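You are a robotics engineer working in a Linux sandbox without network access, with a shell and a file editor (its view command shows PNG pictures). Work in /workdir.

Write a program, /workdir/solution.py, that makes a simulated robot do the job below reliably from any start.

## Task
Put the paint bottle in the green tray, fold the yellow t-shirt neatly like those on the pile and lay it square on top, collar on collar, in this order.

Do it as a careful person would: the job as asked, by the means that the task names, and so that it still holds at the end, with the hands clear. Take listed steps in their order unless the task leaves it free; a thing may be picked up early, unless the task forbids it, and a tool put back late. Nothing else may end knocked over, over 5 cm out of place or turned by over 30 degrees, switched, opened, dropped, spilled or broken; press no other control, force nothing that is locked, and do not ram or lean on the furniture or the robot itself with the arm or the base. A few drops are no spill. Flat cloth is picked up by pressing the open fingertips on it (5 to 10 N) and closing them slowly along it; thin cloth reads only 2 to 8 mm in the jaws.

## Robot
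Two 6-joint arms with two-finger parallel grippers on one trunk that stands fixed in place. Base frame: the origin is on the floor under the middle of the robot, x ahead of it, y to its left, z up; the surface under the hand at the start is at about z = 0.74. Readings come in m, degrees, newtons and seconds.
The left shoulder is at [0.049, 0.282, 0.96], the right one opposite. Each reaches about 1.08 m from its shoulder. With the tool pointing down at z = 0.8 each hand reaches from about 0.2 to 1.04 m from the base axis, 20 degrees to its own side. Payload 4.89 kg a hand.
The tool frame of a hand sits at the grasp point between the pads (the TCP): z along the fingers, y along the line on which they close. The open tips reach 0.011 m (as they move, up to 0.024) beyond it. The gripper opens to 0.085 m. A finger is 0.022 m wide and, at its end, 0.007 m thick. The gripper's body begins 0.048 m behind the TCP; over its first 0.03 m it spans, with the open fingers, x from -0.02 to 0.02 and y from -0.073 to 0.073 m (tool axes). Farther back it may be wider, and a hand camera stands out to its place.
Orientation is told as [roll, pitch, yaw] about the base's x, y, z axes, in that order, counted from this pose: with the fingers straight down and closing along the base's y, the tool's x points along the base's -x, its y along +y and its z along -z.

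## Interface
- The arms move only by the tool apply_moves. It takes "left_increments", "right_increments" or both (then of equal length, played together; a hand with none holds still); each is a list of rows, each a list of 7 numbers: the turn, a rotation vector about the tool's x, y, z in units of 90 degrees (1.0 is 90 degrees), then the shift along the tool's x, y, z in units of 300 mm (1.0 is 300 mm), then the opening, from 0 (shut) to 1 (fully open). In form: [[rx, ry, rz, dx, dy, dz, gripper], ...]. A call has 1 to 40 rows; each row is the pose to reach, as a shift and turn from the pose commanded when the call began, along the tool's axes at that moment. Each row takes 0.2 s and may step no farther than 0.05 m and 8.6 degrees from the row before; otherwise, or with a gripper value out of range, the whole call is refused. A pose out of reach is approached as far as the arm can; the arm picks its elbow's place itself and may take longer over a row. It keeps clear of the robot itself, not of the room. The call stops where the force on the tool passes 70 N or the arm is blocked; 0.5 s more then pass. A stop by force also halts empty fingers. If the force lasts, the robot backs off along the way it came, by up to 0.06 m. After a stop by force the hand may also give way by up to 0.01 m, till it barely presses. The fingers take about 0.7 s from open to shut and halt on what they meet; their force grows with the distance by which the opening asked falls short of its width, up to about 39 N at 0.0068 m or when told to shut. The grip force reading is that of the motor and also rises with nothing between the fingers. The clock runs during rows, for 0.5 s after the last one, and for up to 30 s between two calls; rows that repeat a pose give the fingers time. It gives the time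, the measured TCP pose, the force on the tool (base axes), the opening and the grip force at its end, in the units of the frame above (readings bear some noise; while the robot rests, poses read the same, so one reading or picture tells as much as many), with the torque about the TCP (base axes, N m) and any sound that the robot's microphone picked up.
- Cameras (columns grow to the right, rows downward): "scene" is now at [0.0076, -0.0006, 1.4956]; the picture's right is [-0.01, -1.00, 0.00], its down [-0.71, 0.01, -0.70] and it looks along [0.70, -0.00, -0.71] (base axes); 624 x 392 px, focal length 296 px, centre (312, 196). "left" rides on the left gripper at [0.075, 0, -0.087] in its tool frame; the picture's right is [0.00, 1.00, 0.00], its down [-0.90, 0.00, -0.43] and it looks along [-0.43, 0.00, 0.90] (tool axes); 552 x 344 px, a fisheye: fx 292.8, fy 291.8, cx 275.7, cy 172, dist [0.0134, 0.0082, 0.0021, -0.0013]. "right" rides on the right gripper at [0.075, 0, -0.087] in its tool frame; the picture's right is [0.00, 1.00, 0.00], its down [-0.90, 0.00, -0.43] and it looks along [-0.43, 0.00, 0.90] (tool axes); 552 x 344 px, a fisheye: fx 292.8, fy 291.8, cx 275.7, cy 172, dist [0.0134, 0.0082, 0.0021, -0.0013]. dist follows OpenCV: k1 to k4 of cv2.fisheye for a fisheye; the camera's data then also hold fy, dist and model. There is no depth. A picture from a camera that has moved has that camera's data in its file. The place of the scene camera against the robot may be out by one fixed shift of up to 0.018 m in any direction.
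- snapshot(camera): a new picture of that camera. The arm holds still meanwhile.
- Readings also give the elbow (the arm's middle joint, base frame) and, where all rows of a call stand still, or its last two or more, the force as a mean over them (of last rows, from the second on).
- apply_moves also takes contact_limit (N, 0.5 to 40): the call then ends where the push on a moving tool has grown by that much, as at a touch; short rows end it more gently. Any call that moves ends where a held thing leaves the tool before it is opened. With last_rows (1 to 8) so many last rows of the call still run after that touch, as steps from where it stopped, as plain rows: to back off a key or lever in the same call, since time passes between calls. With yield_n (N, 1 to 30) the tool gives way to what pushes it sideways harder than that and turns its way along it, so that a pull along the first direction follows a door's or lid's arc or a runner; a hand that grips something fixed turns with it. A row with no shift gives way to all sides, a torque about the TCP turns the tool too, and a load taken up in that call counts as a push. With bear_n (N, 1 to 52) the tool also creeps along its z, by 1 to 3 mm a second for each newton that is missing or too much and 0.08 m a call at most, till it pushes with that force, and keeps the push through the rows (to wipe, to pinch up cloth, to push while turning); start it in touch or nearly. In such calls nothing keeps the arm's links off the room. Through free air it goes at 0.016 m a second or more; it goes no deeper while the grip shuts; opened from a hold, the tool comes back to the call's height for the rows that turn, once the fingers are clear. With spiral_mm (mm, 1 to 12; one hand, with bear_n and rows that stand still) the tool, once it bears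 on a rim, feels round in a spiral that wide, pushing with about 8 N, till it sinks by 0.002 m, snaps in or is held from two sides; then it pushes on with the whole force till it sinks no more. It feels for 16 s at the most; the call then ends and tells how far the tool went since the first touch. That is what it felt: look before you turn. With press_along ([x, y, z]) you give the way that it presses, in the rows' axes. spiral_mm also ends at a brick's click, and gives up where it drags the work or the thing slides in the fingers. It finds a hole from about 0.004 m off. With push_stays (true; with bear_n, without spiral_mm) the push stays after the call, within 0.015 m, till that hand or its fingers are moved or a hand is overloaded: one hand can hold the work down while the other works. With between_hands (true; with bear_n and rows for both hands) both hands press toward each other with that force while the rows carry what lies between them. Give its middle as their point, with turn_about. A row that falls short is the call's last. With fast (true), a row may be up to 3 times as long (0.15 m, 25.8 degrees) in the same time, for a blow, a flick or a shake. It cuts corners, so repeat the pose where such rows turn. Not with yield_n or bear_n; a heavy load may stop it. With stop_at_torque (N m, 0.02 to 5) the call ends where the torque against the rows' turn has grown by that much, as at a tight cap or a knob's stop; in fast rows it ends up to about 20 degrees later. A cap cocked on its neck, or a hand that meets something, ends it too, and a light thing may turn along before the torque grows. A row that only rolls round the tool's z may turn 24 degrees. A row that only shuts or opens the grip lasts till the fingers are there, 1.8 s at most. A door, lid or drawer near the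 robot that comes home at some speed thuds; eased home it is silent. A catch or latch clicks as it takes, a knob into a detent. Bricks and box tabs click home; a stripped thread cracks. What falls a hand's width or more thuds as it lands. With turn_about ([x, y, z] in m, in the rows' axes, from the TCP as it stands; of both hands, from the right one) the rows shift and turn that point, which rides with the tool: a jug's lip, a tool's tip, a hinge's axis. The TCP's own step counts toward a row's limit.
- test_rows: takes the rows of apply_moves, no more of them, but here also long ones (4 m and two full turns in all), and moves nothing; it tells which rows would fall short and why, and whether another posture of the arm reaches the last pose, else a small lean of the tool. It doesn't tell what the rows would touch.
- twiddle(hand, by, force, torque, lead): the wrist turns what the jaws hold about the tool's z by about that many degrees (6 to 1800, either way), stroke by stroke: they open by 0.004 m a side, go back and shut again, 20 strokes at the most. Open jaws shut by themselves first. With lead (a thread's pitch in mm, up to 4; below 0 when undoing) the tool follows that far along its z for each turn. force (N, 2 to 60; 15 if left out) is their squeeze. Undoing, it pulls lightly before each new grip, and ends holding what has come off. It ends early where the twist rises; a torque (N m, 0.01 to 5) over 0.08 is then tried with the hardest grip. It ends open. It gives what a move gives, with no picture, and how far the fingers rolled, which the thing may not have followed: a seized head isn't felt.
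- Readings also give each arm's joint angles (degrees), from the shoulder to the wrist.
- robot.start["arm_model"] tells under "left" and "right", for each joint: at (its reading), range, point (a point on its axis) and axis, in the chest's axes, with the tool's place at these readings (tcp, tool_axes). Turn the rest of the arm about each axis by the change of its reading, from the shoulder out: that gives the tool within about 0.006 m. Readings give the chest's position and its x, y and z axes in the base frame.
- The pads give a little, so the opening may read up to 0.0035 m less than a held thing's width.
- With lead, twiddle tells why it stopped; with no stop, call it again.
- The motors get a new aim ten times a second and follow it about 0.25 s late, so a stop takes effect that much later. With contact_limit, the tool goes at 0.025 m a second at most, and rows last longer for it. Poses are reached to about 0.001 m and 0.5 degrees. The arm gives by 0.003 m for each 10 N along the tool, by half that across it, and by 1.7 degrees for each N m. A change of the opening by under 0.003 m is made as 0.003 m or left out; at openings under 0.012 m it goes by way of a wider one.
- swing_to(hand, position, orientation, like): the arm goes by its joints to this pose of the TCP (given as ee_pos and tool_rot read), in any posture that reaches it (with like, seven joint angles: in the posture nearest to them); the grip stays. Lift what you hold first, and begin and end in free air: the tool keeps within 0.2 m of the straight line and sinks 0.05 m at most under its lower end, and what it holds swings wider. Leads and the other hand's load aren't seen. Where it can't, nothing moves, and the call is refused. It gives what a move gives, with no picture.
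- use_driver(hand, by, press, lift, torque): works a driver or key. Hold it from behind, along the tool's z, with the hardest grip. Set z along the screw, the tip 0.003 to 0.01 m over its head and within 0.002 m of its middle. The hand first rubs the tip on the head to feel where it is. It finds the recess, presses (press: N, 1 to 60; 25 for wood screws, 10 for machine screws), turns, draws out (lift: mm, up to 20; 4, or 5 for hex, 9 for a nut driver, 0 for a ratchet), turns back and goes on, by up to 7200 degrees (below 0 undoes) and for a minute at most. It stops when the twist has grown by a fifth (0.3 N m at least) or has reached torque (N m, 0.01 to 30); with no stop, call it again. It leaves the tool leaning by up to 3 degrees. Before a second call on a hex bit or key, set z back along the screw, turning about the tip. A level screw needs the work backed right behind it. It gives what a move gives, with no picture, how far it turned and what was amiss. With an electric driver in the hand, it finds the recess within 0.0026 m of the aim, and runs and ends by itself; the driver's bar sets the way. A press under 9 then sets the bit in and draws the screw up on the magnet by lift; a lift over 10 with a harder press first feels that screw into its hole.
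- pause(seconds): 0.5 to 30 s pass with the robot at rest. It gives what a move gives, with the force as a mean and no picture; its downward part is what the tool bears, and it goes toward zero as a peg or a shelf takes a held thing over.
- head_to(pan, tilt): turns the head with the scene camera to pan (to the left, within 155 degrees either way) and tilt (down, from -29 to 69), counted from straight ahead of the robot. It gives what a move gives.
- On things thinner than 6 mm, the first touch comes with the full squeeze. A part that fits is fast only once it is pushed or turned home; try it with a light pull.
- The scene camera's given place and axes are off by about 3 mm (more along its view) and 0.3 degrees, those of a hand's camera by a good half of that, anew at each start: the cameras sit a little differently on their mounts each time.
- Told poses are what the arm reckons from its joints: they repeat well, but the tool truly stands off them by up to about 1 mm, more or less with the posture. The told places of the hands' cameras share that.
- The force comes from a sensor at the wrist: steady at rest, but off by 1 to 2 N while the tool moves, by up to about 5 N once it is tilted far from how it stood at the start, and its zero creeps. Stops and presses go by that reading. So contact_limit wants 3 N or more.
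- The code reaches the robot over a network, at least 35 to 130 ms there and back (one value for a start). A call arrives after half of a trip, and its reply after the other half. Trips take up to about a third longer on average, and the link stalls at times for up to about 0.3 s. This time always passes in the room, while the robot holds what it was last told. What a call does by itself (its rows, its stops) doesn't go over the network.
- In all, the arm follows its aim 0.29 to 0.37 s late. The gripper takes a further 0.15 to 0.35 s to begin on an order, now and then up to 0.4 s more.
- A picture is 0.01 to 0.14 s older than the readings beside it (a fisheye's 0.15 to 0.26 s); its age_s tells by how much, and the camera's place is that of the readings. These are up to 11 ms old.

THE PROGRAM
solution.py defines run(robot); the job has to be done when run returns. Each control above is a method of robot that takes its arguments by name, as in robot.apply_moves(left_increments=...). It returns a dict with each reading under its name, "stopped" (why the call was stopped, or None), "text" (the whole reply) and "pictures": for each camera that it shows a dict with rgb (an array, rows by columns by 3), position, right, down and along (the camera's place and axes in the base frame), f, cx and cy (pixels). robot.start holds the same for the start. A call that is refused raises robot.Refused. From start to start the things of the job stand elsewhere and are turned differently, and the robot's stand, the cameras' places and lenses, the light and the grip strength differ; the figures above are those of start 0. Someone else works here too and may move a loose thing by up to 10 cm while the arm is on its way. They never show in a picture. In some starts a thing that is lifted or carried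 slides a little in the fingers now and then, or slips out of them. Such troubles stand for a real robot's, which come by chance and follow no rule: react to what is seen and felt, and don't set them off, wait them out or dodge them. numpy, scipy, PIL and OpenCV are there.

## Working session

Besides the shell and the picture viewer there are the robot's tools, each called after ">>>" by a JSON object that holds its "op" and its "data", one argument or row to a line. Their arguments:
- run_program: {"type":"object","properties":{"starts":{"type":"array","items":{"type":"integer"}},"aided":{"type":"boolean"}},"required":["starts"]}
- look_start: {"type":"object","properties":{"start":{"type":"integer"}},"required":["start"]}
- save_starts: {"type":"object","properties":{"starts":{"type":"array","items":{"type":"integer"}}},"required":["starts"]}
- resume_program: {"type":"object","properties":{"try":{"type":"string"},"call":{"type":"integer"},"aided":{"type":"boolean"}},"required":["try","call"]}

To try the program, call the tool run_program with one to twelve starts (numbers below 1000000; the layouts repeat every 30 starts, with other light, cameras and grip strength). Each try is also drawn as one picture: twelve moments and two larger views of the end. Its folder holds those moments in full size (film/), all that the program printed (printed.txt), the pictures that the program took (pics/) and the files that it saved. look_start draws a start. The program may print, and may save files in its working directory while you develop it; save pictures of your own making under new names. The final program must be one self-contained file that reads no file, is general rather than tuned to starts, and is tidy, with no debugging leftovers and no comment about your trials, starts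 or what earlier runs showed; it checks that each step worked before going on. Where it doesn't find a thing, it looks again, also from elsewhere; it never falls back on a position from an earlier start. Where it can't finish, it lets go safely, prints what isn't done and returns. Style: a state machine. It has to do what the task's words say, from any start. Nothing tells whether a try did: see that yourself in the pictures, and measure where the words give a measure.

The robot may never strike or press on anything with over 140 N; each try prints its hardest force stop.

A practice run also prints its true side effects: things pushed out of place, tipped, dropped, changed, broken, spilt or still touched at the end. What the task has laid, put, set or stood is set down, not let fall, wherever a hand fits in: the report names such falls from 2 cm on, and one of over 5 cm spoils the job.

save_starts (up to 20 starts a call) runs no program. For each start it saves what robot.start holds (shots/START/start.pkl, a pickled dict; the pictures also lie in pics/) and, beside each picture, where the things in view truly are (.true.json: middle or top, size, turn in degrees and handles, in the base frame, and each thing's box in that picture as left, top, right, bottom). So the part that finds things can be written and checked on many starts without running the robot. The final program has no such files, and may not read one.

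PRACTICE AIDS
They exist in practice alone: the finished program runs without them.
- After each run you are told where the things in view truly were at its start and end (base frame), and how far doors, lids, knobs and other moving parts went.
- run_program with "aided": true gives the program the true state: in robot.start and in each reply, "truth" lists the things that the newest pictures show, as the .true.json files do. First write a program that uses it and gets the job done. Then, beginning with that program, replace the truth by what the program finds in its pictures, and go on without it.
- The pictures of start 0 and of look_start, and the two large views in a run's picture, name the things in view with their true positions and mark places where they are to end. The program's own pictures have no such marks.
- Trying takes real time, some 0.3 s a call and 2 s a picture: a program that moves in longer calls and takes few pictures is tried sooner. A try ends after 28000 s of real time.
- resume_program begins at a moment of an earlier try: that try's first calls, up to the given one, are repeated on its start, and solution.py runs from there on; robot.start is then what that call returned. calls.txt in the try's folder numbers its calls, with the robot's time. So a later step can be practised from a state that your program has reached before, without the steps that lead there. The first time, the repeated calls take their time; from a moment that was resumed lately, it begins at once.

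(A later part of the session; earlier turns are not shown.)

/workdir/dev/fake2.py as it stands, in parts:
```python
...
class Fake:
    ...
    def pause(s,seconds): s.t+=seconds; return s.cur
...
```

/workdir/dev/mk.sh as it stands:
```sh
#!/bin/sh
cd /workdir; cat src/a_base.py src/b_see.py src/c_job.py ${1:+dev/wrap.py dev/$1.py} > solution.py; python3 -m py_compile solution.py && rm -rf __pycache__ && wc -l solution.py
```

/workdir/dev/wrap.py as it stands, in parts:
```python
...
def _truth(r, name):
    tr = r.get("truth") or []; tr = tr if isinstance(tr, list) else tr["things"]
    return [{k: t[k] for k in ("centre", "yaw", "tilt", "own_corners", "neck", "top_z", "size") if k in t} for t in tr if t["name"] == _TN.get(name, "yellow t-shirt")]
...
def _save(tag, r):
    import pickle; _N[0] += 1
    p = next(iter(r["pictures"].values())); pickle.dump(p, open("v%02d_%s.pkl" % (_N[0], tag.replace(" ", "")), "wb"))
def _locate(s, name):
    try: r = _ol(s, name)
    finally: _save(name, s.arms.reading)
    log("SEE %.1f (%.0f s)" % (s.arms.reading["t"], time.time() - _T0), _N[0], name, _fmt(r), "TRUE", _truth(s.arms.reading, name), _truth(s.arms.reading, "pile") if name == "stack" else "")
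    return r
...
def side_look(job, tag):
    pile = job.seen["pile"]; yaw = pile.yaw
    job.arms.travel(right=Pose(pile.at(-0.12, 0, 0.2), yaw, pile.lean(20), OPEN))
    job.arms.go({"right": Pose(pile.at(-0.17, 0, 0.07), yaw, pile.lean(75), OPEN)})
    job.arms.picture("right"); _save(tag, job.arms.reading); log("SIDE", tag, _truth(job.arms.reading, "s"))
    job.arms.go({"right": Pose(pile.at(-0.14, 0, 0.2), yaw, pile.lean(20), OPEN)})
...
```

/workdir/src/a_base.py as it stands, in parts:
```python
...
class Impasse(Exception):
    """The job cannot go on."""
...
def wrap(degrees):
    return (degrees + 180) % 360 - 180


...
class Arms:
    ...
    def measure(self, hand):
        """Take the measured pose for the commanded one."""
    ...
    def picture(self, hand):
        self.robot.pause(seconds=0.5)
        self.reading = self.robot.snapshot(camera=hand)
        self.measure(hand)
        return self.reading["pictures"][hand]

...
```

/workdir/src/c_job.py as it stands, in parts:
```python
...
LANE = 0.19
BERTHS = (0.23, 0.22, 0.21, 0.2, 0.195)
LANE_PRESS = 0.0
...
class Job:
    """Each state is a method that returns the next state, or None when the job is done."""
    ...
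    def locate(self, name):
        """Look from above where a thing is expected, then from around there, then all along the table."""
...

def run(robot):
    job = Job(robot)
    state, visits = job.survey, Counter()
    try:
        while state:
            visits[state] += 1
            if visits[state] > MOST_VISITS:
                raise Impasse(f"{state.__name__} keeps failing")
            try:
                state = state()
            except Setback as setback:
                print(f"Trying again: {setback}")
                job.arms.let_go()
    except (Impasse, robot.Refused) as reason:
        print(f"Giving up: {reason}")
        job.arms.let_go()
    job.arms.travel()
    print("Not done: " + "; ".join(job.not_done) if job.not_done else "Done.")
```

>>> {"op": "run_program", "data": {
  "starts": [2427,2443,2476,2500,2429,2451,2479,2495,2424,2448,2468,2502],
  "aided": true
}}

```text
start 2427: the program crashed; ended at 9 s after 3 calls; force stops 0; side effects: none; picture: runs/020_start2427/film.png
truly, at the start (base frame, m): paint bottle middle [0.784, -0.308, 0.79], turned -72.0 degrees; green tray inside top [0.744, 0.088, 0.744], turned -75.0 degrees; yellow t-shirt middle [0.848, -0.125, 0.742], its own corners (two of the hem, then the upper outer ends) [[0.666, 0.009, 0.742], [0.666, -0.26, 0.745], [0.936, -0.335, 0.743], [0.936, 0.084, 0.743]], the middle of its top edge [1.009, -0.125, 0.742], 100% lying open; green tray middle [0.744, 0.088, 0.75], turned -75.0 degrees; folded yellow t-shirt middle [0.894, -0.488, 0.77], turned -94.0 degrees
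truly, at the end (base frame, m): paint bottle middle [0.784, -0.308, 0.79], turned -72.0 degrees; green tray inside top [0.744, 0.088, 0.744], turned -75.0 degrees; yellow t-shirt middle [0.848, -0.125, 0.742], its own corners (two of the hem, then the upper outer ends) [[0.666, 0.009, 0.742], [0.666, -0.26, 0.745], [0.936, -0.335, 0.743], [0.936, 0.084, 0.743]], the middle of its top edge [1.009, -0.125, 0.742], 100% lying open; paint pot strip middle [0.81, 0.6, 0.748], turned -12.0 degrees; green tray middle [0.744, 0.088, 0.75], turned -75.0 degrees
Traceback (most recent call last):
  File "solution.py", line 903, in run
    try: _run(robot)
         ~~~~^^^^^^^
  File "solution.py", line 855, in run
    state = state()
  File "solution.py", line 686, in survey
    picture = self.arms.look_down(place, height)
  File "solution.py", line 259, in look_down
    return self.picture(hand)
           ~~~~~~~~~~~~^^^^^^
  File "solution.py", line 247, in picture
    self.measure(hand)
    ~~~~~~~~~~~~^^^^^^
  File "solution.py", line 189, in measure
    tcp = np.array(self.reading[hand + "_ee_pos"])
                   ~~~~~~~~~~~~^^^^^^^^^^^^^^^^^^
KeyError: 'right_ee_pos'

start 2443: the program crashed; ended at 9 s after 3 calls; force stops 0; side effects: none; picture: runs/020_start2443/film.png
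truly, at the start (base frame, m): paint bottle middle [0.74, -0.209, 0.79], turned -101.0 degrees; green tray inside top [0.746, 0.192, 0.744], turned -105.0 degrees; yellow t-shirt middle [0.849, -0.025, 0.742], its own corners (two of the hem, then the upper outer ends) [[0.667, 0.109, 0.742], [0.666, -0.16, 0.745], [0.936, -0.235, 0.743], [0.937, 0.184, 0.743]], the middle of its top edge [1.01, -0.025, 0.742], 100% lying open; green tray middle [0.746, 0.192, 0.75], turned -105.0 degrees; folded yellow t-shirt middle [0.89, -0.357, 0.77], turned -71.0 degrees; folded yellow t-shirt middle [0.886, -0.35, 0.75], turned -74.0 degrees
truly, at the end (base frame, m): paint bottle middle [0.74, -0.209, 0.79], turned -101.0 degrees; green tray inside top [0.746, 0.192, 0.744], turned -105.0 degrees; yellow t-shirt middle [0.849, -0.025, 0.742], its own corners (two of the hem, then the upper outer ends) [[0.667, 0.109, 0.742], [0.666, -0.16, 0.745], [0.936, -0.235, 0.743], [0.937, 0.184, 0.743]], the middle of its top edge [1.01, -0.025, 0.742], 100% lying open; paint pot strip middle [0.81, 0.7, 0.748], turned -12.0 degrees; folded yellow t-shirt middle [0.89, -0.357, 0.77], turned -71.0 degrees; folded yellow t-shirt middle [0.886, -0.35, 0.75], turned -74.0 degrees; green tray middle [0.746, 0.192, 0.75], turned -105.0 degrees
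Traceback (most recent call last):
  File "solution.py", line 903, in run
    try: _run(robot)
         ~~~~^^^^^^^
  File "solution.py", line 855, in run
    state = state()
  File "solution.py", line 686, in survey
    picture = self.arms.look_down(place, height)
  File "solution.py", line 259, in look_down
    return self.picture(hand)
           ~~~~~~~~~~~~^^^^^^
  File "solution.py", line 247, in picture
    self.measure(hand)
    ~~~~~~~~~~~~^^^^^^
  File "solution.py", line 189, in measure
    tcp = np.array(self.reading[hand + "_ee_pos"])
                   ~~~~~~~~~~~~^^^^^^^^^^^^^^^^^^
KeyError: 'right_ee_pos'

start 2476: the program crashed; ended at 8 s after 3 calls; force stops 0; side effects: none; picture: runs/020_start2476/film.png
truly, at the start (base frame, m): paint bottle middle [0.693, -0.184, 0.79], turned -54.0 degrees; green tray inside top [0.878, 0.316, 0.744], turned -89.0 degrees; yellow t-shirt middle [0.849, 0.025, 0.742], its own corners (two of the hem, then the upper outer ends) [[0.667, 0.159, 0.742], [0.666, -0.11, 0.745], [0.936, -0.185, 0.743], [0.937, 0.234, 0.743]], the middle of its top edge [1.01, 0.025, 0.742], 100% lying open; green tray middle [0.878, 0.316, 0.75], turned -89.0 degrees; folded yellow t-shirt middle [0.865, -0.351, 0.77], turned -82.0 degrees; folded yellow t-shirt middle [0.863, -0.344, 0.75], turned -85.0 degrees
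truly, at the end (base frame, m): paint bottle middle [0.693, -0.184, 0.79], turned -54.0 degrees; green tray inside top [0.878, 0.316, 0.744], turned -89.0 degrees; yellow t-shirt middle [0.849, 0.025, 0.742], its own corners (two of the hem, then the upper outer ends) [[0.667, 0.159, 0.742], [0.666, -0.11, 0.745], [0.936, -0.185, 0.743], [0.937, 0.234, 0.743]], the middle of its top edge [1.01, 0.025, 0.742], 100% lying open; folded yellow t-shirt middle [0.865, -0.351, 0.77], turned -82.0 degrees; folded yellow t-shirt middle [0.863, -0.344, 0.75], turned -85.0 degrees; paint pot strip middle [0.81, 0.75, 0.748], turned -12.0 degrees
Traceback (most recent call last):
  File "solution.py", line 903, in run
    try: _run(robot)
         ~~~~^^^^^^^
  File "solution.py", line 855, in run
    state = state()
  File "solution.py", line 686, in survey
    picture = self.arms.look_down(place, height)
  File "solution.py", line 259, in look_down
    return self.picture(hand)
           ~~~~~~~~~~~~^^^^^^
  File "solution.py", line 247, in picture
    self.measure(hand)
    ~~~~~~~~~~~~^^^^^^
  File "solution.py", line 189, in measure
    tcp = np.array(self.reading[hand + "_ee_pos"])
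                   ~~~~~~~~~~~~^^^^^^^^^^^^^^^^^^
KeyError: 'right_ee_pos'

start 2500: the program crashed; ended at 9 s after 3 calls; force stops 0; side effects: none; picture: runs/020_start2500/film.png
truly, at the start (base frame, m): paint bottle middle [0.688, -0.32, 0.79], turned -109.0 degrees; green tray inside top [0.739, 0.147, 0.744], turned -95.0 degrees; yellow t-shirt middle [0.849, -0.125, 0.742], its own corners (two of the hem, then the upper outer ends) [[0.666, 0.01, 0.742], [0.667, -0.259, 0.745], [0.936, -0.334, 0.743], [0.936, 0.084, 0.743]], the middle of its top edge [1.01, -0.125, 0.742], 100% lying open; green tray middle [0.739, 0.147, 0.75], turned -95.0 degrees
truly, at the end (base frame, m): paint bottle middle [0.688, -0.32, 0.79], turned -109.0 degrees; green tray inside top [0.739, 0.147, 0.744], turned -95.0 degrees; yellow t-shirt middle [0.849, -0.125, 0.742], its own corners (two of the hem, then the upper outer ends) [[0.666, 0.01, 0.742], [0.667, -0.259, 0.745], [0.936, -0.334, 0.743], [0.936, 0.084, 0.743]], the middle of its top edge [1.01, -0.125, 0.742], 100% lying open; paint pot strip middle [0.81, 0.6, 0.748], turned -12.0 degrees
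Traceback (most recent call last):
  File "solution.py", line 903, in run
    try: _run(robot)
         ~~~~^^^^^^^
  File "solution.py", line 855, in run
    state = state()
  File "solution.py", line 686, in survey
    picture = self.arms.look_down(place, height)
  File "solution.py", line 259, in look_down
    return self.picture(hand)
           ~~~~~~~~~~~~^^^^^^
  File "solution.py", line 247, in picture
    self.measure(hand)
    ~~~~~~~~~~~~^^^^^^
  File "solution.py", line 189, in measure
    tcp = np.array(self.reading[hand + "_ee_pos"])
                   ~~~~~~~~~~~~^^^^^^^^^^^^^^^^^^
KeyError: 'right_ee_pos'

start 2429: the program crashed; ended at 9 s after 3 calls; force stops 0; side effects: none; picture: runs/020_start2429/film.png
truly, at the start (base frame, m): paint bottle middle [0.76, -0.303, 0.79], turned -108.0 degrees; green tray inside top [0.76, 0.129, 0.744], turned -87.0 degrees; yellow t-shirt middle [0.848, -0.125, 0.742], its own corners (two of the hem, then the upper outer ends) [[0.666, 0.009, 0.742], [0.666, -0.26, 0.745], [0.936, -0.335, 0.743], [0.936, 0.084, 0.743]], the middle of its top edge [1.009, -0.125, 0.742], 100% lying open; folded yellow t-shirt middle [0.802, -0.526, 0.77], turned -126.0 degrees; folded yellow t-shirt middle [0.8, -0.518, 0.75], turned -128.0 degrees; green tray middle [0.76, 0.129, 0.75], turned -87.0 degrees
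truly, at the end (base frame, m): paint bottle middle [0.76, -0.303, 0.79], turned -108.0 degrees; green tray inside top [0.76, 0.129, 0.744], turned -87.0 degrees; yellow t-shirt middle [0.848, -0.125, 0.742], its own corners (two of the hem, then the upper outer ends) [[0.666, 0.009, 0.742], [0.666, -0.26, 0.745], [0.936, -0.335, 0.743], [0.936, 0.084, 0.743]], the middle of its top edge [1.009, -0.125, 0.742], 100% lying open; paint pot strip middle [0.81, 0.6, 0.748], turned -12.0 degrees; green tray middle [0.76, 0.129, 0.75], turned -87.0 degrees
Traceback (most recent call last):
  File "solution.py", line 903, in run
    try: _run(robot)
         ~~~~^^^^^^^
  File "solution.py", line 855, in run
    state = state()
  File "solution.py", line 686, in survey
    picture = self.arms.look_down(place, height)
  File "solution.py", line 259, in look_down
    return self.picture(hand)
           ~~~~~~~~~~~~^^^^^^
  File "solution.py", line 247, in picture
    self.measure(hand)
    ~~~~~~~~~~~~^^^^^^
  File "solution.py", line 189, in measure
    tcp = np.array(self.reading[hand + "_ee_pos"])
                   ~~~~~~~~~~~~^^^^^^^^^^^^^^^^^^
KeyError: 'right_ee_pos'

start 2451: the program crashed; ended at 9 s after 3 calls; force stops 0; side effects: none; picture: runs/020_start2451/film.png
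truly, at the start (base frame, m): paint bottle middle [0.713, -0.317, 0.79], turned -129.0 degrees; green tray inside top [0.779, 0.146, 0.744], turned -103.0 degrees; yellow t-shirt middle [0.849, -0.125, 0.742], its own corners (two of the hem, then the upper outer ends) [[0.666, 0.01, 0.742], [0.667, -0.259, 0.745], [0.936, -0.334, 0.743], [0.936, 0.084, 0.743]], the middle of its top edge [1.01, -0.125, 0.742], 100% lying open; green tray middle [0.779, 0.146, 0.75], turned -103.0 degrees; folded yellow t-shirt middle [0.824, -0.549, 0.77], turned -63.0 degrees; folded yellow t-shirt middle [0.819, -0.544, 0.75], turned -65.0 degrees
truly, at the end (base frame, m): paint bottle middle [0.713, -0.317, 0.79], turned -129.0 degrees; green tray inside top [0.779, 0.146, 0.744], turned -103.0 degrees; yellow t-shirt middle [0.849, -0.125, 0.742], its own corners (two of the hem, then the upper outer ends) [[0.666, 0.01, 0.742], [0.667, -0.259, 0.745], [0.936, -0.334, 0.743], [0.936, 0.084, 0.743]], the middle of its top edge [1.01, -0.125, 0.742], 100% lying open; paint pot strip middle [0.81, 0.6, 0.748], turned -12.0 degrees
Traceback (most recent call last):
  File "solution.py", line 903, in run
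    try: _run(robot)
         ~~~~^^^^^^^
  File "solution.py", line 855, in run
    state = state()
  File "solution.py", line 686, in survey
    picture = self.arms.look_down(place, height)
  File "solution.py", line 259, in look_down
    return self.picture(hand)
           ~~~~~~~~~~~~^^^^^^
  File "solution.py", line 247, in picture
    self.measure(hand)
    ~~~~~~~~~~~~^^^^^^
  File "solution.py", line 189, in measure
    tcp = np.array(self.reading[hand + "_ee_pos"])
                   ~~~~~~~~~~~~^^^^^^^^^^^^^^^^^^
KeyError: 'right_ee_pos'

start 2479: the program crashed; ended at 9 s after 3 calls; force stops 0; side effects: none; picture: runs/020_start2479/film.png
truly, at the start (base frame, m): paint bottle middle [0.752, -0.14, 0.79], turned -110.0 degrees; green tray inside top [0.688, 0.299, 0.744], turned -108.0 degrees; yellow t-shirt middle [0.799, 0.075, 0.742], its own corners (two of the hem, then the upper outer ends) [[0.617, 0.21, 0.742], [0.616, -0.06, 0.745], [0.886, -0.135, 0.743], [0.887, 0.284, 0.743]], the middle of its top edge [0.96, 0.075, 0.742], 100% lying open; green tray middle [0.688, 0.299, 0.75], turned -108.0 degrees; folded yellow t-shirt middle [0.758, -0.31, 0.77], turned -96.0 degrees; folded yellow t-shirt middle [0.755, -0.312, 0.75], turned -98.0 degrees
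truly, at the end (base frame, m): paint bottle middle [0.752, -0.14, 0.79], turned -110.0 degrees; green tray inside top [0.688, 0.299, 0.744], turned -108.0 degrees; yellow t-shirt middle [0.799, 0.075, 0.742], its own corners (two of the hem, then the upper outer ends) [[0.617, 0.21, 0.742], [0.616, -0.06, 0.745], [0.886, -0.135, 0.743], [0.887, 0.284, 0.743]], the middle of its top edge [0.96, 0.075, 0.742], 100% lying open; green tray middle [0.688, 0.299, 0.75], turned -108.0 degrees; folded yellow t-shirt middle [0.758, -0.31, 0.77], turned -96.0 degrees; folded yellow t-shirt middle [0.755, -0.312, 0.75], turned -98.0 degrees; paint pot strip middle [0.76, 0.8, 0.748], turned -12.0 degrees
Traceback (most recent call last):
  File "solution.py", line 903, in run
    try: _run(robot)
         ~~~~^^^^^^^
  File "solution.py", line 855, in run
    state = state()
  File "solution.py", line 686, in survey
    picture = self.arms.look_down(place, height)
  File "solution.py", line 259, in look_down
    return self.picture(hand)
           ~~~~~~~~~~~~^^^^^^
  File "solution.py", line 247, in picture
    self.measure(hand)
    ~~~~~~~~~~~~^^^^^^
  File "solution.py", line 189, in measure
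    tcp = np.array(self.reading[hand + "_ee_pos"])
                   ~~~~~~~~~~~~^^^^^^^^^^^^^^^^^^
KeyError: 'right_ee_pos'

start 2495: the program crashed; ended at 9 s after 3 calls; force stops 0; side effects: none; picture: runs/020_start2495/film.png
truly, at the start (base frame, m): paint bottle middle [0.809, -0.27, 0.79], turned -75.0 degrees; green tray inside top [0.81, 0.201, 0.744], turned -117.0 degrees; yellow t-shirt middle [0.899, -0.075, 0.742], its own corners (two of the hem, then the upper outer ends) [[0.716, 0.059, 0.742], [0.716, -0.21, 0.745], [0.986, -0.285, 0.743], [0.987, 0.134, 0.743]], the middle of its top edge [1.06, -0.075, 0.742], 100% lying open; green tray middle [0.81, 0.201, 0.75], turned -117.0 degrees
truly, at the end (base frame, m): paint bottle middle [0.809, -0.27, 0.79], turned -75.0 degrees; green tray inside top [0.81, 0.201, 0.744], turned -117.0 degrees; yellow t-shirt middle [0.899, -0.075, 0.742], its own corners (two of the hem, then the upper outer ends) [[0.716, 0.059, 0.742], [0.716, -0.21, 0.745], [0.986, -0.285, 0.743], [0.987, 0.134, 0.743]], the middle of its top edge [1.06, -0.075, 0.742], 100% lying open; paint pot strip middle [0.86, 0.65, 0.748], turned -12.0 degrees
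Traceback (most recent call last):
  File "solution.py", line 903, in run
    try: _run(robot)
         ~~~~^^^^^^^
  File "solution.py", line 855, in run
    state = state()
  File "solution.py", line 686, in survey
    picture = self.arms.look_down(place, height)
  File "solution.py", line 259, in look_down
    return self.picture(hand)
           ~~~~~~~~~~~~^^^^^^
  File "solution.py", line 247, in picture
    self.measure(hand)
    ~~~~~~~~~~~~^^^^^^
  File "solution.py", line 189, in measure
    tcp = np.array(self.reading[hand + "_ee_pos"])
                   ~~~~~~~~~~~~^^^^^^^^^^^^^^^^^^
KeyError: 'right_ee_pos'

start 2424: the program crashed; ended at 8 s after 3 calls; force stops 0; side effects: none; picture: runs/020_start2424/film.png
truly, at the start (base frame, m): paint bottle middle [0.673, -0.325, 0.79], turned -59.0 degrees; green tray inside top [0.766, 0.169, 0.744], turned -64.0 degrees; yellow t-shirt middle [0.799, -0.125, 0.742], its own corners (two of the hem, then the upper outer ends) [[0.616, 0.01, 0.742], [0.617, -0.259, 0.745], [0.886, -0.334, 0.743], [0.886, 0.084, 0.743]], the middle of its top edge [0.96, -0.125, 0.742], 100% lying open; green tray middle [0.766, 0.169, 0.75], turned -64.0 degrees; paint pot strip middle [0.76, 0.6, 0.748], turned -12.0 degrees; folded yellow t-shirt middle [0.81, -0.517, 0.77], turned -94.0 degrees; folded yellow t-shirt middle [0.806, -0.518, 0.75], turned -97.0 degrees
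truly, at the end (base frame, m): paint bottle middle [0.673, -0.325, 0.79], turned -59.0 degrees; green tray inside top [0.766, 0.169, 0.744], turned -64.0 degrees; yellow t-shirt middle [0.799, -0.125, 0.742], its own corners (two of the hem, then the upper outer ends) [[0.616, 0.01, 0.742], [0.617, -0.259, 0.745], [0.886, -0.334, 0.743], [0.886, 0.084, 0.743]], the middle of its top edge [0.96, -0.125, 0.742], 100% lying open; paint pot strip middle [0.76, 0.6, 0.748], turned -12.0 degrees
Traceback (most recent call last):
  File "solution.py", line 903, in run
    try: _run(robot)
         ~~~~^^^^^^^
  File "solution.py", line 855, in run
    state = state()
  File "solution.py", line 686, in survey
    picture = self.arms.look_down(place, height)
  File "solution.py", line 259, in look_down
    return self.picture(hand)
           ~~~~~~~~~~~~^^^^^^
  File "solution.py", line 247, in picture
    self.measure(hand)
    ~~~~~~~~~~~~^^^^^^
  File "solution.py", line 189, in measure
    tcp = np.array(self.reading[hand + "_ee_pos"])
                   ~~~~~~~~~~~~^^^^^^^^^^^^^^^^^^
KeyError: 'right_ee_pos'

start 2448: the program crashed; ended at 9 s after 3 calls; force stops 0; side effects: none; picture: runs/020_start2448/film.png
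truly, at the start (base frame, m): paint bottle middle [0.862, -0.237, 0.79], turned -92.0 degrees; green tray inside top [0.861, 0.215, 0.744], turned -109.0 degrees; yellow t-shirt middle [0.899, -0.075, 0.742], its own corners (two of the hem, then the upper outer ends) [[0.716, 0.059, 0.742], [0.716, -0.21, 0.745], [0.986, -0.285, 0.743], [0.987, 0.134, 0.743]], the middle of its top edge [1.06, -0.075, 0.742], 100% lying open; folded yellow t-shirt middle [0.844, -0.45, 0.77], turned -109.0 degrees; folded yellow t-shirt middle [0.841, -0.452, 0.75], turned -111.0 degrees; green tray middle [0.861, 0.215, 0.75], turned -109.0 degrees
truly, at the end (base frame, m): paint bottle middle [0.862, -0.237, 0.79], turned -92.0 degrees; green tray inside top [0.861, 0.215, 0.744], turned -109.0 degrees; yellow t-shirt middle [0.899, -0.075, 0.742], its own corners (two of the hem, then the upper outer ends) [[0.716, 0.059, 0.742], [0.716, -0.21, 0.745], [0.986, -0.285, 0.743], [0.987, 0.134, 0.743]], the middle of its top edge [1.06, -0.075, 0.742], 100% lying open; paint pot strip middle [0.86, 0.65, 0.748], turned -12.0 degrees
Traceback (most recent call last):
  File "solution.py", line 903, in run
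    try: _run(robot)
         ~~~~^^^^^^^
  File "solution.py", line 855, in run
    state = state()
  File "solution.py", line 686, in survey
    picture = self.arms.look_down(place, height)
  File "solution.py", line 259, in look_down
    return self.picture(hand)
           ~~~~~~~~~~~~^^^^^^
  File "solution.py", line 247, in picture
    self.measure(hand)
    ~~~~~~~~~~~~^^^^^^
  File "solution.py", line 189, in measure
    tcp = np.array(self.reading[hand + "_ee_pos"])
                   ~~~~~~~~~~~~^^^^^^^^^^^^^^^^^^
KeyError: 'right_ee_pos'

start 2468: the program crashed; ended at 9 s after 3 calls; force stops 0; side effects: none; picture: runs/020_start2468/film.png
truly, at the start (base frame, m): paint bottle middle [0.714, -0.198, 0.79], turned -109.0 degrees; green tray inside top [0.753, 0.281, 0.744], turned -95.0 degrees; yellow t-shirt middle [0.849, 0.025, 0.742], its own corners (two of the hem, then the upper outer ends) [[0.667, 0.159, 0.742], [0.666, -0.11, 0.745], [0.936, -0.185, 0.743], [0.937, 0.234, 0.743]], the middle of its top edge [1.01, 0.025, 0.742], 100% lying open; green tray middle [0.753, 0.281, 0.75], turned -95.0 degrees; folded yellow t-shirt middle [0.833, -0.37, 0.77], turned -70.0 degrees; folded yellow t-shirt middle [0.829, -0.362, 0.75], turned -73.0 degrees
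truly, at the end (base frame, m): paint bottle middle [0.714, -0.198, 0.79], turned -109.0 degrees; green tray inside top [0.753, 0.281, 0.744], turned -95.0 degrees; yellow t-shirt middle [0.849, 0.025, 0.742], its own corners (two of the hem, then the upper outer ends) [[0.667, 0.159, 0.742], [0.666, -0.11, 0.745], [0.936, -0.185, 0.743], [0.937, 0.234, 0.743]], the middle of its top edge [1.01, 0.025, 0.742], 100% lying open; green tray middle [0.753, 0.281, 0.75], turned -95.0 degrees; folded yellow t-shirt middle [0.833, -0.37, 0.77], turned -70.0 degrees; folded yellow t-shirt middle [0.829, -0.362, 0.75], turned -73.0 degrees; paint pot strip middle [0.81, 0.75, 0.748], turned -12.0 degrees
Traceback (most recent call last):
  File "solution.py", line 903, in run
    try: _run(robot)
         ~~~~^^^^^^^
  File "solution.py", line 855, in run
    state = state()
  File "solution.py", line 686, in survey
    picture = self.arms.look_down(place, height)
  File "solution.py", line 259, in look_down
    return self.picture(hand)
           ~~~~~~~~~~~~^^^^^^
  File "solution.py", line 247, in picture
    self.measure(hand)
    ~~~~~~~~~~~~^^^^^^
  File "solution.py", line 189, in measure
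    tcp = np.array(self.reading[hand + "_ee_pos"])
                   ~~~~~~~~~~~~^^^^^^^^^^^^^^^^^^
KeyError: 'right_ee_pos'

start 2502: the program crashed; ended at 9 s after 3 calls; force stops 0; side effects: none; picture: runs/020_start2502/film.png
truly, at the start (base frame, m): paint bottle middle [0.766, -0.253, 0.79], turned -69.0 degrees; green tray inside top [0.707, 0.143, 0.744], turned -82.0 degrees; yellow t-shirt middle [0.799, -0.075, 0.742], its own corners (two of the hem, then the upper outer ends) [[0.616, 0.06, 0.742], [0.617, -0.209, 0.745], [0.886, -0.284, 0.743], [0.886, 0.134, 0.743]], the middle of its top edge [0.96, -0.075, 0.742], 100% lying open; green tray middle [0.707, 0.143, 0.75], turned -82.0 degrees; folded yellow t-shirt middle [0.767, -0.445, 0.77], turned -122.0 degrees; folded yellow t-shirt middle [0.765, -0.44, 0.75], turned -125.0 degrees; paint pot strip middle [0.76, 0.65, 0.748], turned -12.0 degrees
truly, at the end (base frame, m): paint bottle middle [0.766, -0.253, 0.79], turned -69.0 degrees; green tray inside top [0.707, 0.143, 0.744], turned -82.0 degrees; yellow t-shirt middle [0.799, -0.075, 0.742], its own corners (two of the hem, then the upper outer ends) [[0.616, 0.06, 0.742], [0.617, -0.209, 0.745], [0.886, -0.284, 0.743], [0.886, 0.134, 0.743]], the middle of its top edge [0.96, -0.075, 0.742], 100% lying open; paint pot strip middle [0.76, 0.65, 0.748], turned -12.0 degrees
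Traceback (most recent call last):
  File "solution.py", line 903, in run
    try: _run(robot)
         ~~~~^^^^^^^
  File "solution.py", line 855, in run
    state = state()
  File "solution.py", line 686, in survey
    picture = self.arms.look_down(place, height)
  File "solution.py", line 259, in look_down
    return self.picture(hand)
           ~~~~~~~~~~~~^^^^^^
  File "solution.py", line 247, in picture
    self.measure(hand)
    ~~~~~~~~~~~~^^^^^^
  File "solution.py", line 189, in measure
    tcp = np.array(self.reading[hand + "_ee_pos"])
                   ~~~~~~~~~~~~^^^^^^^^^^^^^^^^^^
KeyError: 'right_ee_pos'
```

```bash
cd /workdir && python3 - <<'EOF'
s=open('src/a_base.py').read()
s=s.replace('''        self.robot.pause(seconds=0.5)
        self.reading = self.robot.snapshot(camera=hand)
        self.measure(hand)
        return self.reading["pictures"][hand]''','''        self.reading = self.robot.pause(seconds=0.5)
        self.measure(hand)
        return self.robot.snapshot(camera=hand)["pictures"][hand]''')
open('src/a_base.py','w').write(s)
s=open('src/c_job.py').read()
s=s.replace("BERTHS = (0.23, 0.22, 0.21, 0.2, 0.195)","BERTHS = (0.225, 0.21, 0.2, 0.195)")
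open('src/c_job.py','w').write(s)
s=open('dev/wrap.py').read()
s=s.replace('_save(name, s.arms.reading)','_save(name, SNAP[0])').replace('_truth(s.arms.reading','_truth(SNAP[0]').replace('_save(tag, job.arms.reading)','_save(tag, SNAP[0])').replace('_truth(job.arms.reading','_truth(SNAP[0]')
s=s.replace('''def run(robot):
''','''SNAP = [None]
class _Spy:
    def __init__(s, r): s._r = r
    def __getattr__(s, k): return getattr(s._r, k)
    def snapshot(s, **k): SNAP[0] = s._r.snapshot(**k); return SNAP[0]
def run(robot):
    robot = _Spy(robot)
''')
open('dev/wrap.py','w').write(s)
EOF
cat > dev/vsmoke.py <<'EOF'
def fold_sides(s):
    s.locate("flat t-shirt"); s.locate("pile"); raise Impasse("smoke")
Job.fold_sides = fold_sides
EOF
dev/mk.sh vsmoke
```

```text
913 solution.py
```

>>> {"op": "run_program", "data": {
  "starts": [2476],
  "aided": true
}}

```text
start 2476: the program ran to its end; ended at 94 s after 44 calls; force stops 0; side effects: none; picture: runs/021_start2476/film.png
truly, at the start (base frame, m): paint bottle middle [0.693, -0.184, 0.79], turned -54.0 degrees; green tray inside top [0.878, 0.316, 0.744], turned -89.0 degrees; yellow t-shirt middle [0.849, 0.025, 0.742], its own corners (two of the hem, then the upper outer ends) [[0.667, 0.159, 0.742], [0.666, -0.11, 0.745], [0.936, -0.185, 0.743], [0.937, 0.234, 0.743]], the middle of its top edge [1.01, 0.025, 0.742], 100% lying open; green tray middle [0.878, 0.316, 0.75], turned -89.0 degrees; folded yellow t-shirt middle [0.865, -0.351, 0.77], turned -82.0 degrees; folded yellow t-shirt middle [0.863, -0.344, 0.75], turned -85.0 degrees
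truly, at the end (base frame, m): paint bottle middle [0.876, 0.316, 0.794], turned -17.0 degrees; green tray inside top [0.878, 0.316, 0.744], turned -89.0 degrees; yellow t-shirt middle [0.849, 0.025, 0.742], its own corners (two of the hem, then the upper outer ends) [[0.667, 0.159, 0.742], [0.666, -0.11, 0.745], [0.936, -0.185, 0.743], [0.937, 0.234, 0.743]], the middle of its top edge [1.01, 0.025, 0.742], 100% lying open; folded yellow t-shirt middle [0.865, -0.351, 0.77], turned -82.0 degrees; folded yellow t-shirt middle [0.863, -0.344, 0.75], turned -85.0 degrees; long wall middle [0.683, -0.83, 0.762], turned 90.0 degrees; paint pot strip middle [0.81, 0.75, 0.748], turned -12.0 degrees; long wall middle [0.735, -0.83, 0.762], turned -90.0 degrees
Giving up: smoke
Not done: fold the t-shirt; lay the t-shirt on the pile
```

```bash
cd /workdir && cut -c1-250 runs/021_*/log.txt
```

```text
SEE 27.0 (45 s) 1 tray x=0.8783 y=0.3165 yaw=1.3191 TRUE [{'centre': [0.878, 0.316, 0.75], 'yaw': -89.0, 'tilt': 0, 'size': [0.11, 0.15, 0.02]}] 
SEE 36.0 (58 s) 2 paint bottle x=0.6947 y=-0.1849 yaw=0.0 upright=1.0 TRUE [{'centre': [0.693, -0.184, 0.79], 'yaw': -54.0, 'tilt': 0, 'size': [0.038, 0.038, 0.1]}] 
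  mv 50.1 move_bottle>grip_bottle None | l [0.6947, -0.185, 0.8057] [0.1, 25.0, 129.9] F[-1.2, -0.8, 1.1] g0.0853 
  mv 52.5 move_bottle>grip_bottle>carry None | l [0.6947, -0.185, 0.8059] [0.0, 25.1, 129.9] F[-0.7, -1.4, 1.3] g0.0377 
  mv 53.4 move_bottle>carry None | l [0.6947, -0.1848, 0.8303] [0.1, 25.0, 129.9] F[-0.7, -1.2, 0.2] g0.0377 
  mv 57.0 move_bottle>carry_over_tray>carry None | l [0.8315, 0.1854, 0.8459] [-0.5, 25.2, 157.2] F[-0.6, -0.3, -0.7] g0.0377 
  mv 60.1 move_bottle>carry_over_tray>carry None | l [0.8771, 0.3166, 0.8445] [0.4, 24.8, 167.3] F[-1.1, -1.0, -0.6] g0.0377 
  mv 64.9 move_bottle>set_down>carry stopped in row 14 (left hand): the force on the tool changed by as much as was asked; the commanded pose now lies on the row's line, as far along as the tool got | l [0.8781, 0.3164, 0.8098] [0.1, 25.2, 167.6] F[-
  mv 67.5 move_bottle>set_down None | l [0.8322, 0.3258, 0.9095] [0.1, 25.3, 167.6] F[-0.7, -0.5, 0.3] g0.0757 
SEE 70.2 (120 s) 3 tray x=0.8776 y=0.3175 yaw=1.3144 TRUE [{'centre': [0.878, 0.316, 0.75], 'yaw': -89.0, 'tilt': 0, 'size': [0.11, 0.15, 0.02]}] 
SEE 73.1 (125 s) 4 paint bottle x=0.8762 y=0.3157 yaw=0.0 upright=1.0 TRUE [{'centre': [0.876, 0.316, 0.794], 'yaw': -17.0, 'tilt': 0, 'size': [0.038, 0.038, 0.1]}] 
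SEE 81.8 (140 s) 5 flat t-shirt x=0.8453 y=0.0221 yaw=0.1932 TRUE [{'centre': [0.849, 0.025, 0.742], 'own_corners': [[0.667, 0.159, 0.742], [0.666, -0.11, 0.745], [0.936, -0.185, 0.743], [0.937, 0.234, 0.743]], 'neck': [1.01, 0.025, 0.742], 'top_z': 
SEE 86.5 (149 s) 6 pile x=0.8652 y=-0.3528 yaw=6.9957 length=0.172 width=0.16 mark=x=0.8365 y=-0.3497 yaw=9.0058 TRUE [{'centre': [0.865, -0.351, 0.77], 'yaw': -82.0, 'tilt': 0, 'size': [0.163, 0.178, 0.02]}, {'centre': [0.863, -0.344, 0.75], 'yaw': 
  mv 88.3 let_go None | l [0.5491, 0.4987, 0.9985] [-0.4, 0.3, 60.1] F[0.0, -0.1, -0.2] g0.0853 | r [0.814, -0.3548, 0.9773] [0.0, 15.0, -169.3] F[0.1, 0.1, 0.7] g0.0853 
  mv 89.1 let_go None | l [0.5491, 0.4987, 0.9985] [-0.4, 0.3, 60.1] F[0.2, -0.1, 0.2] g0.0853 | r [0.814, -0.3548, 0.9773] [0.0, 15.0, -169.3] F[0.2, 0.2, 0.7] g0.0853 
END real 158.0430269241333
```

```bash
cd /workdir && dev/mk.sh v20
```

```text
923 solution.py
```

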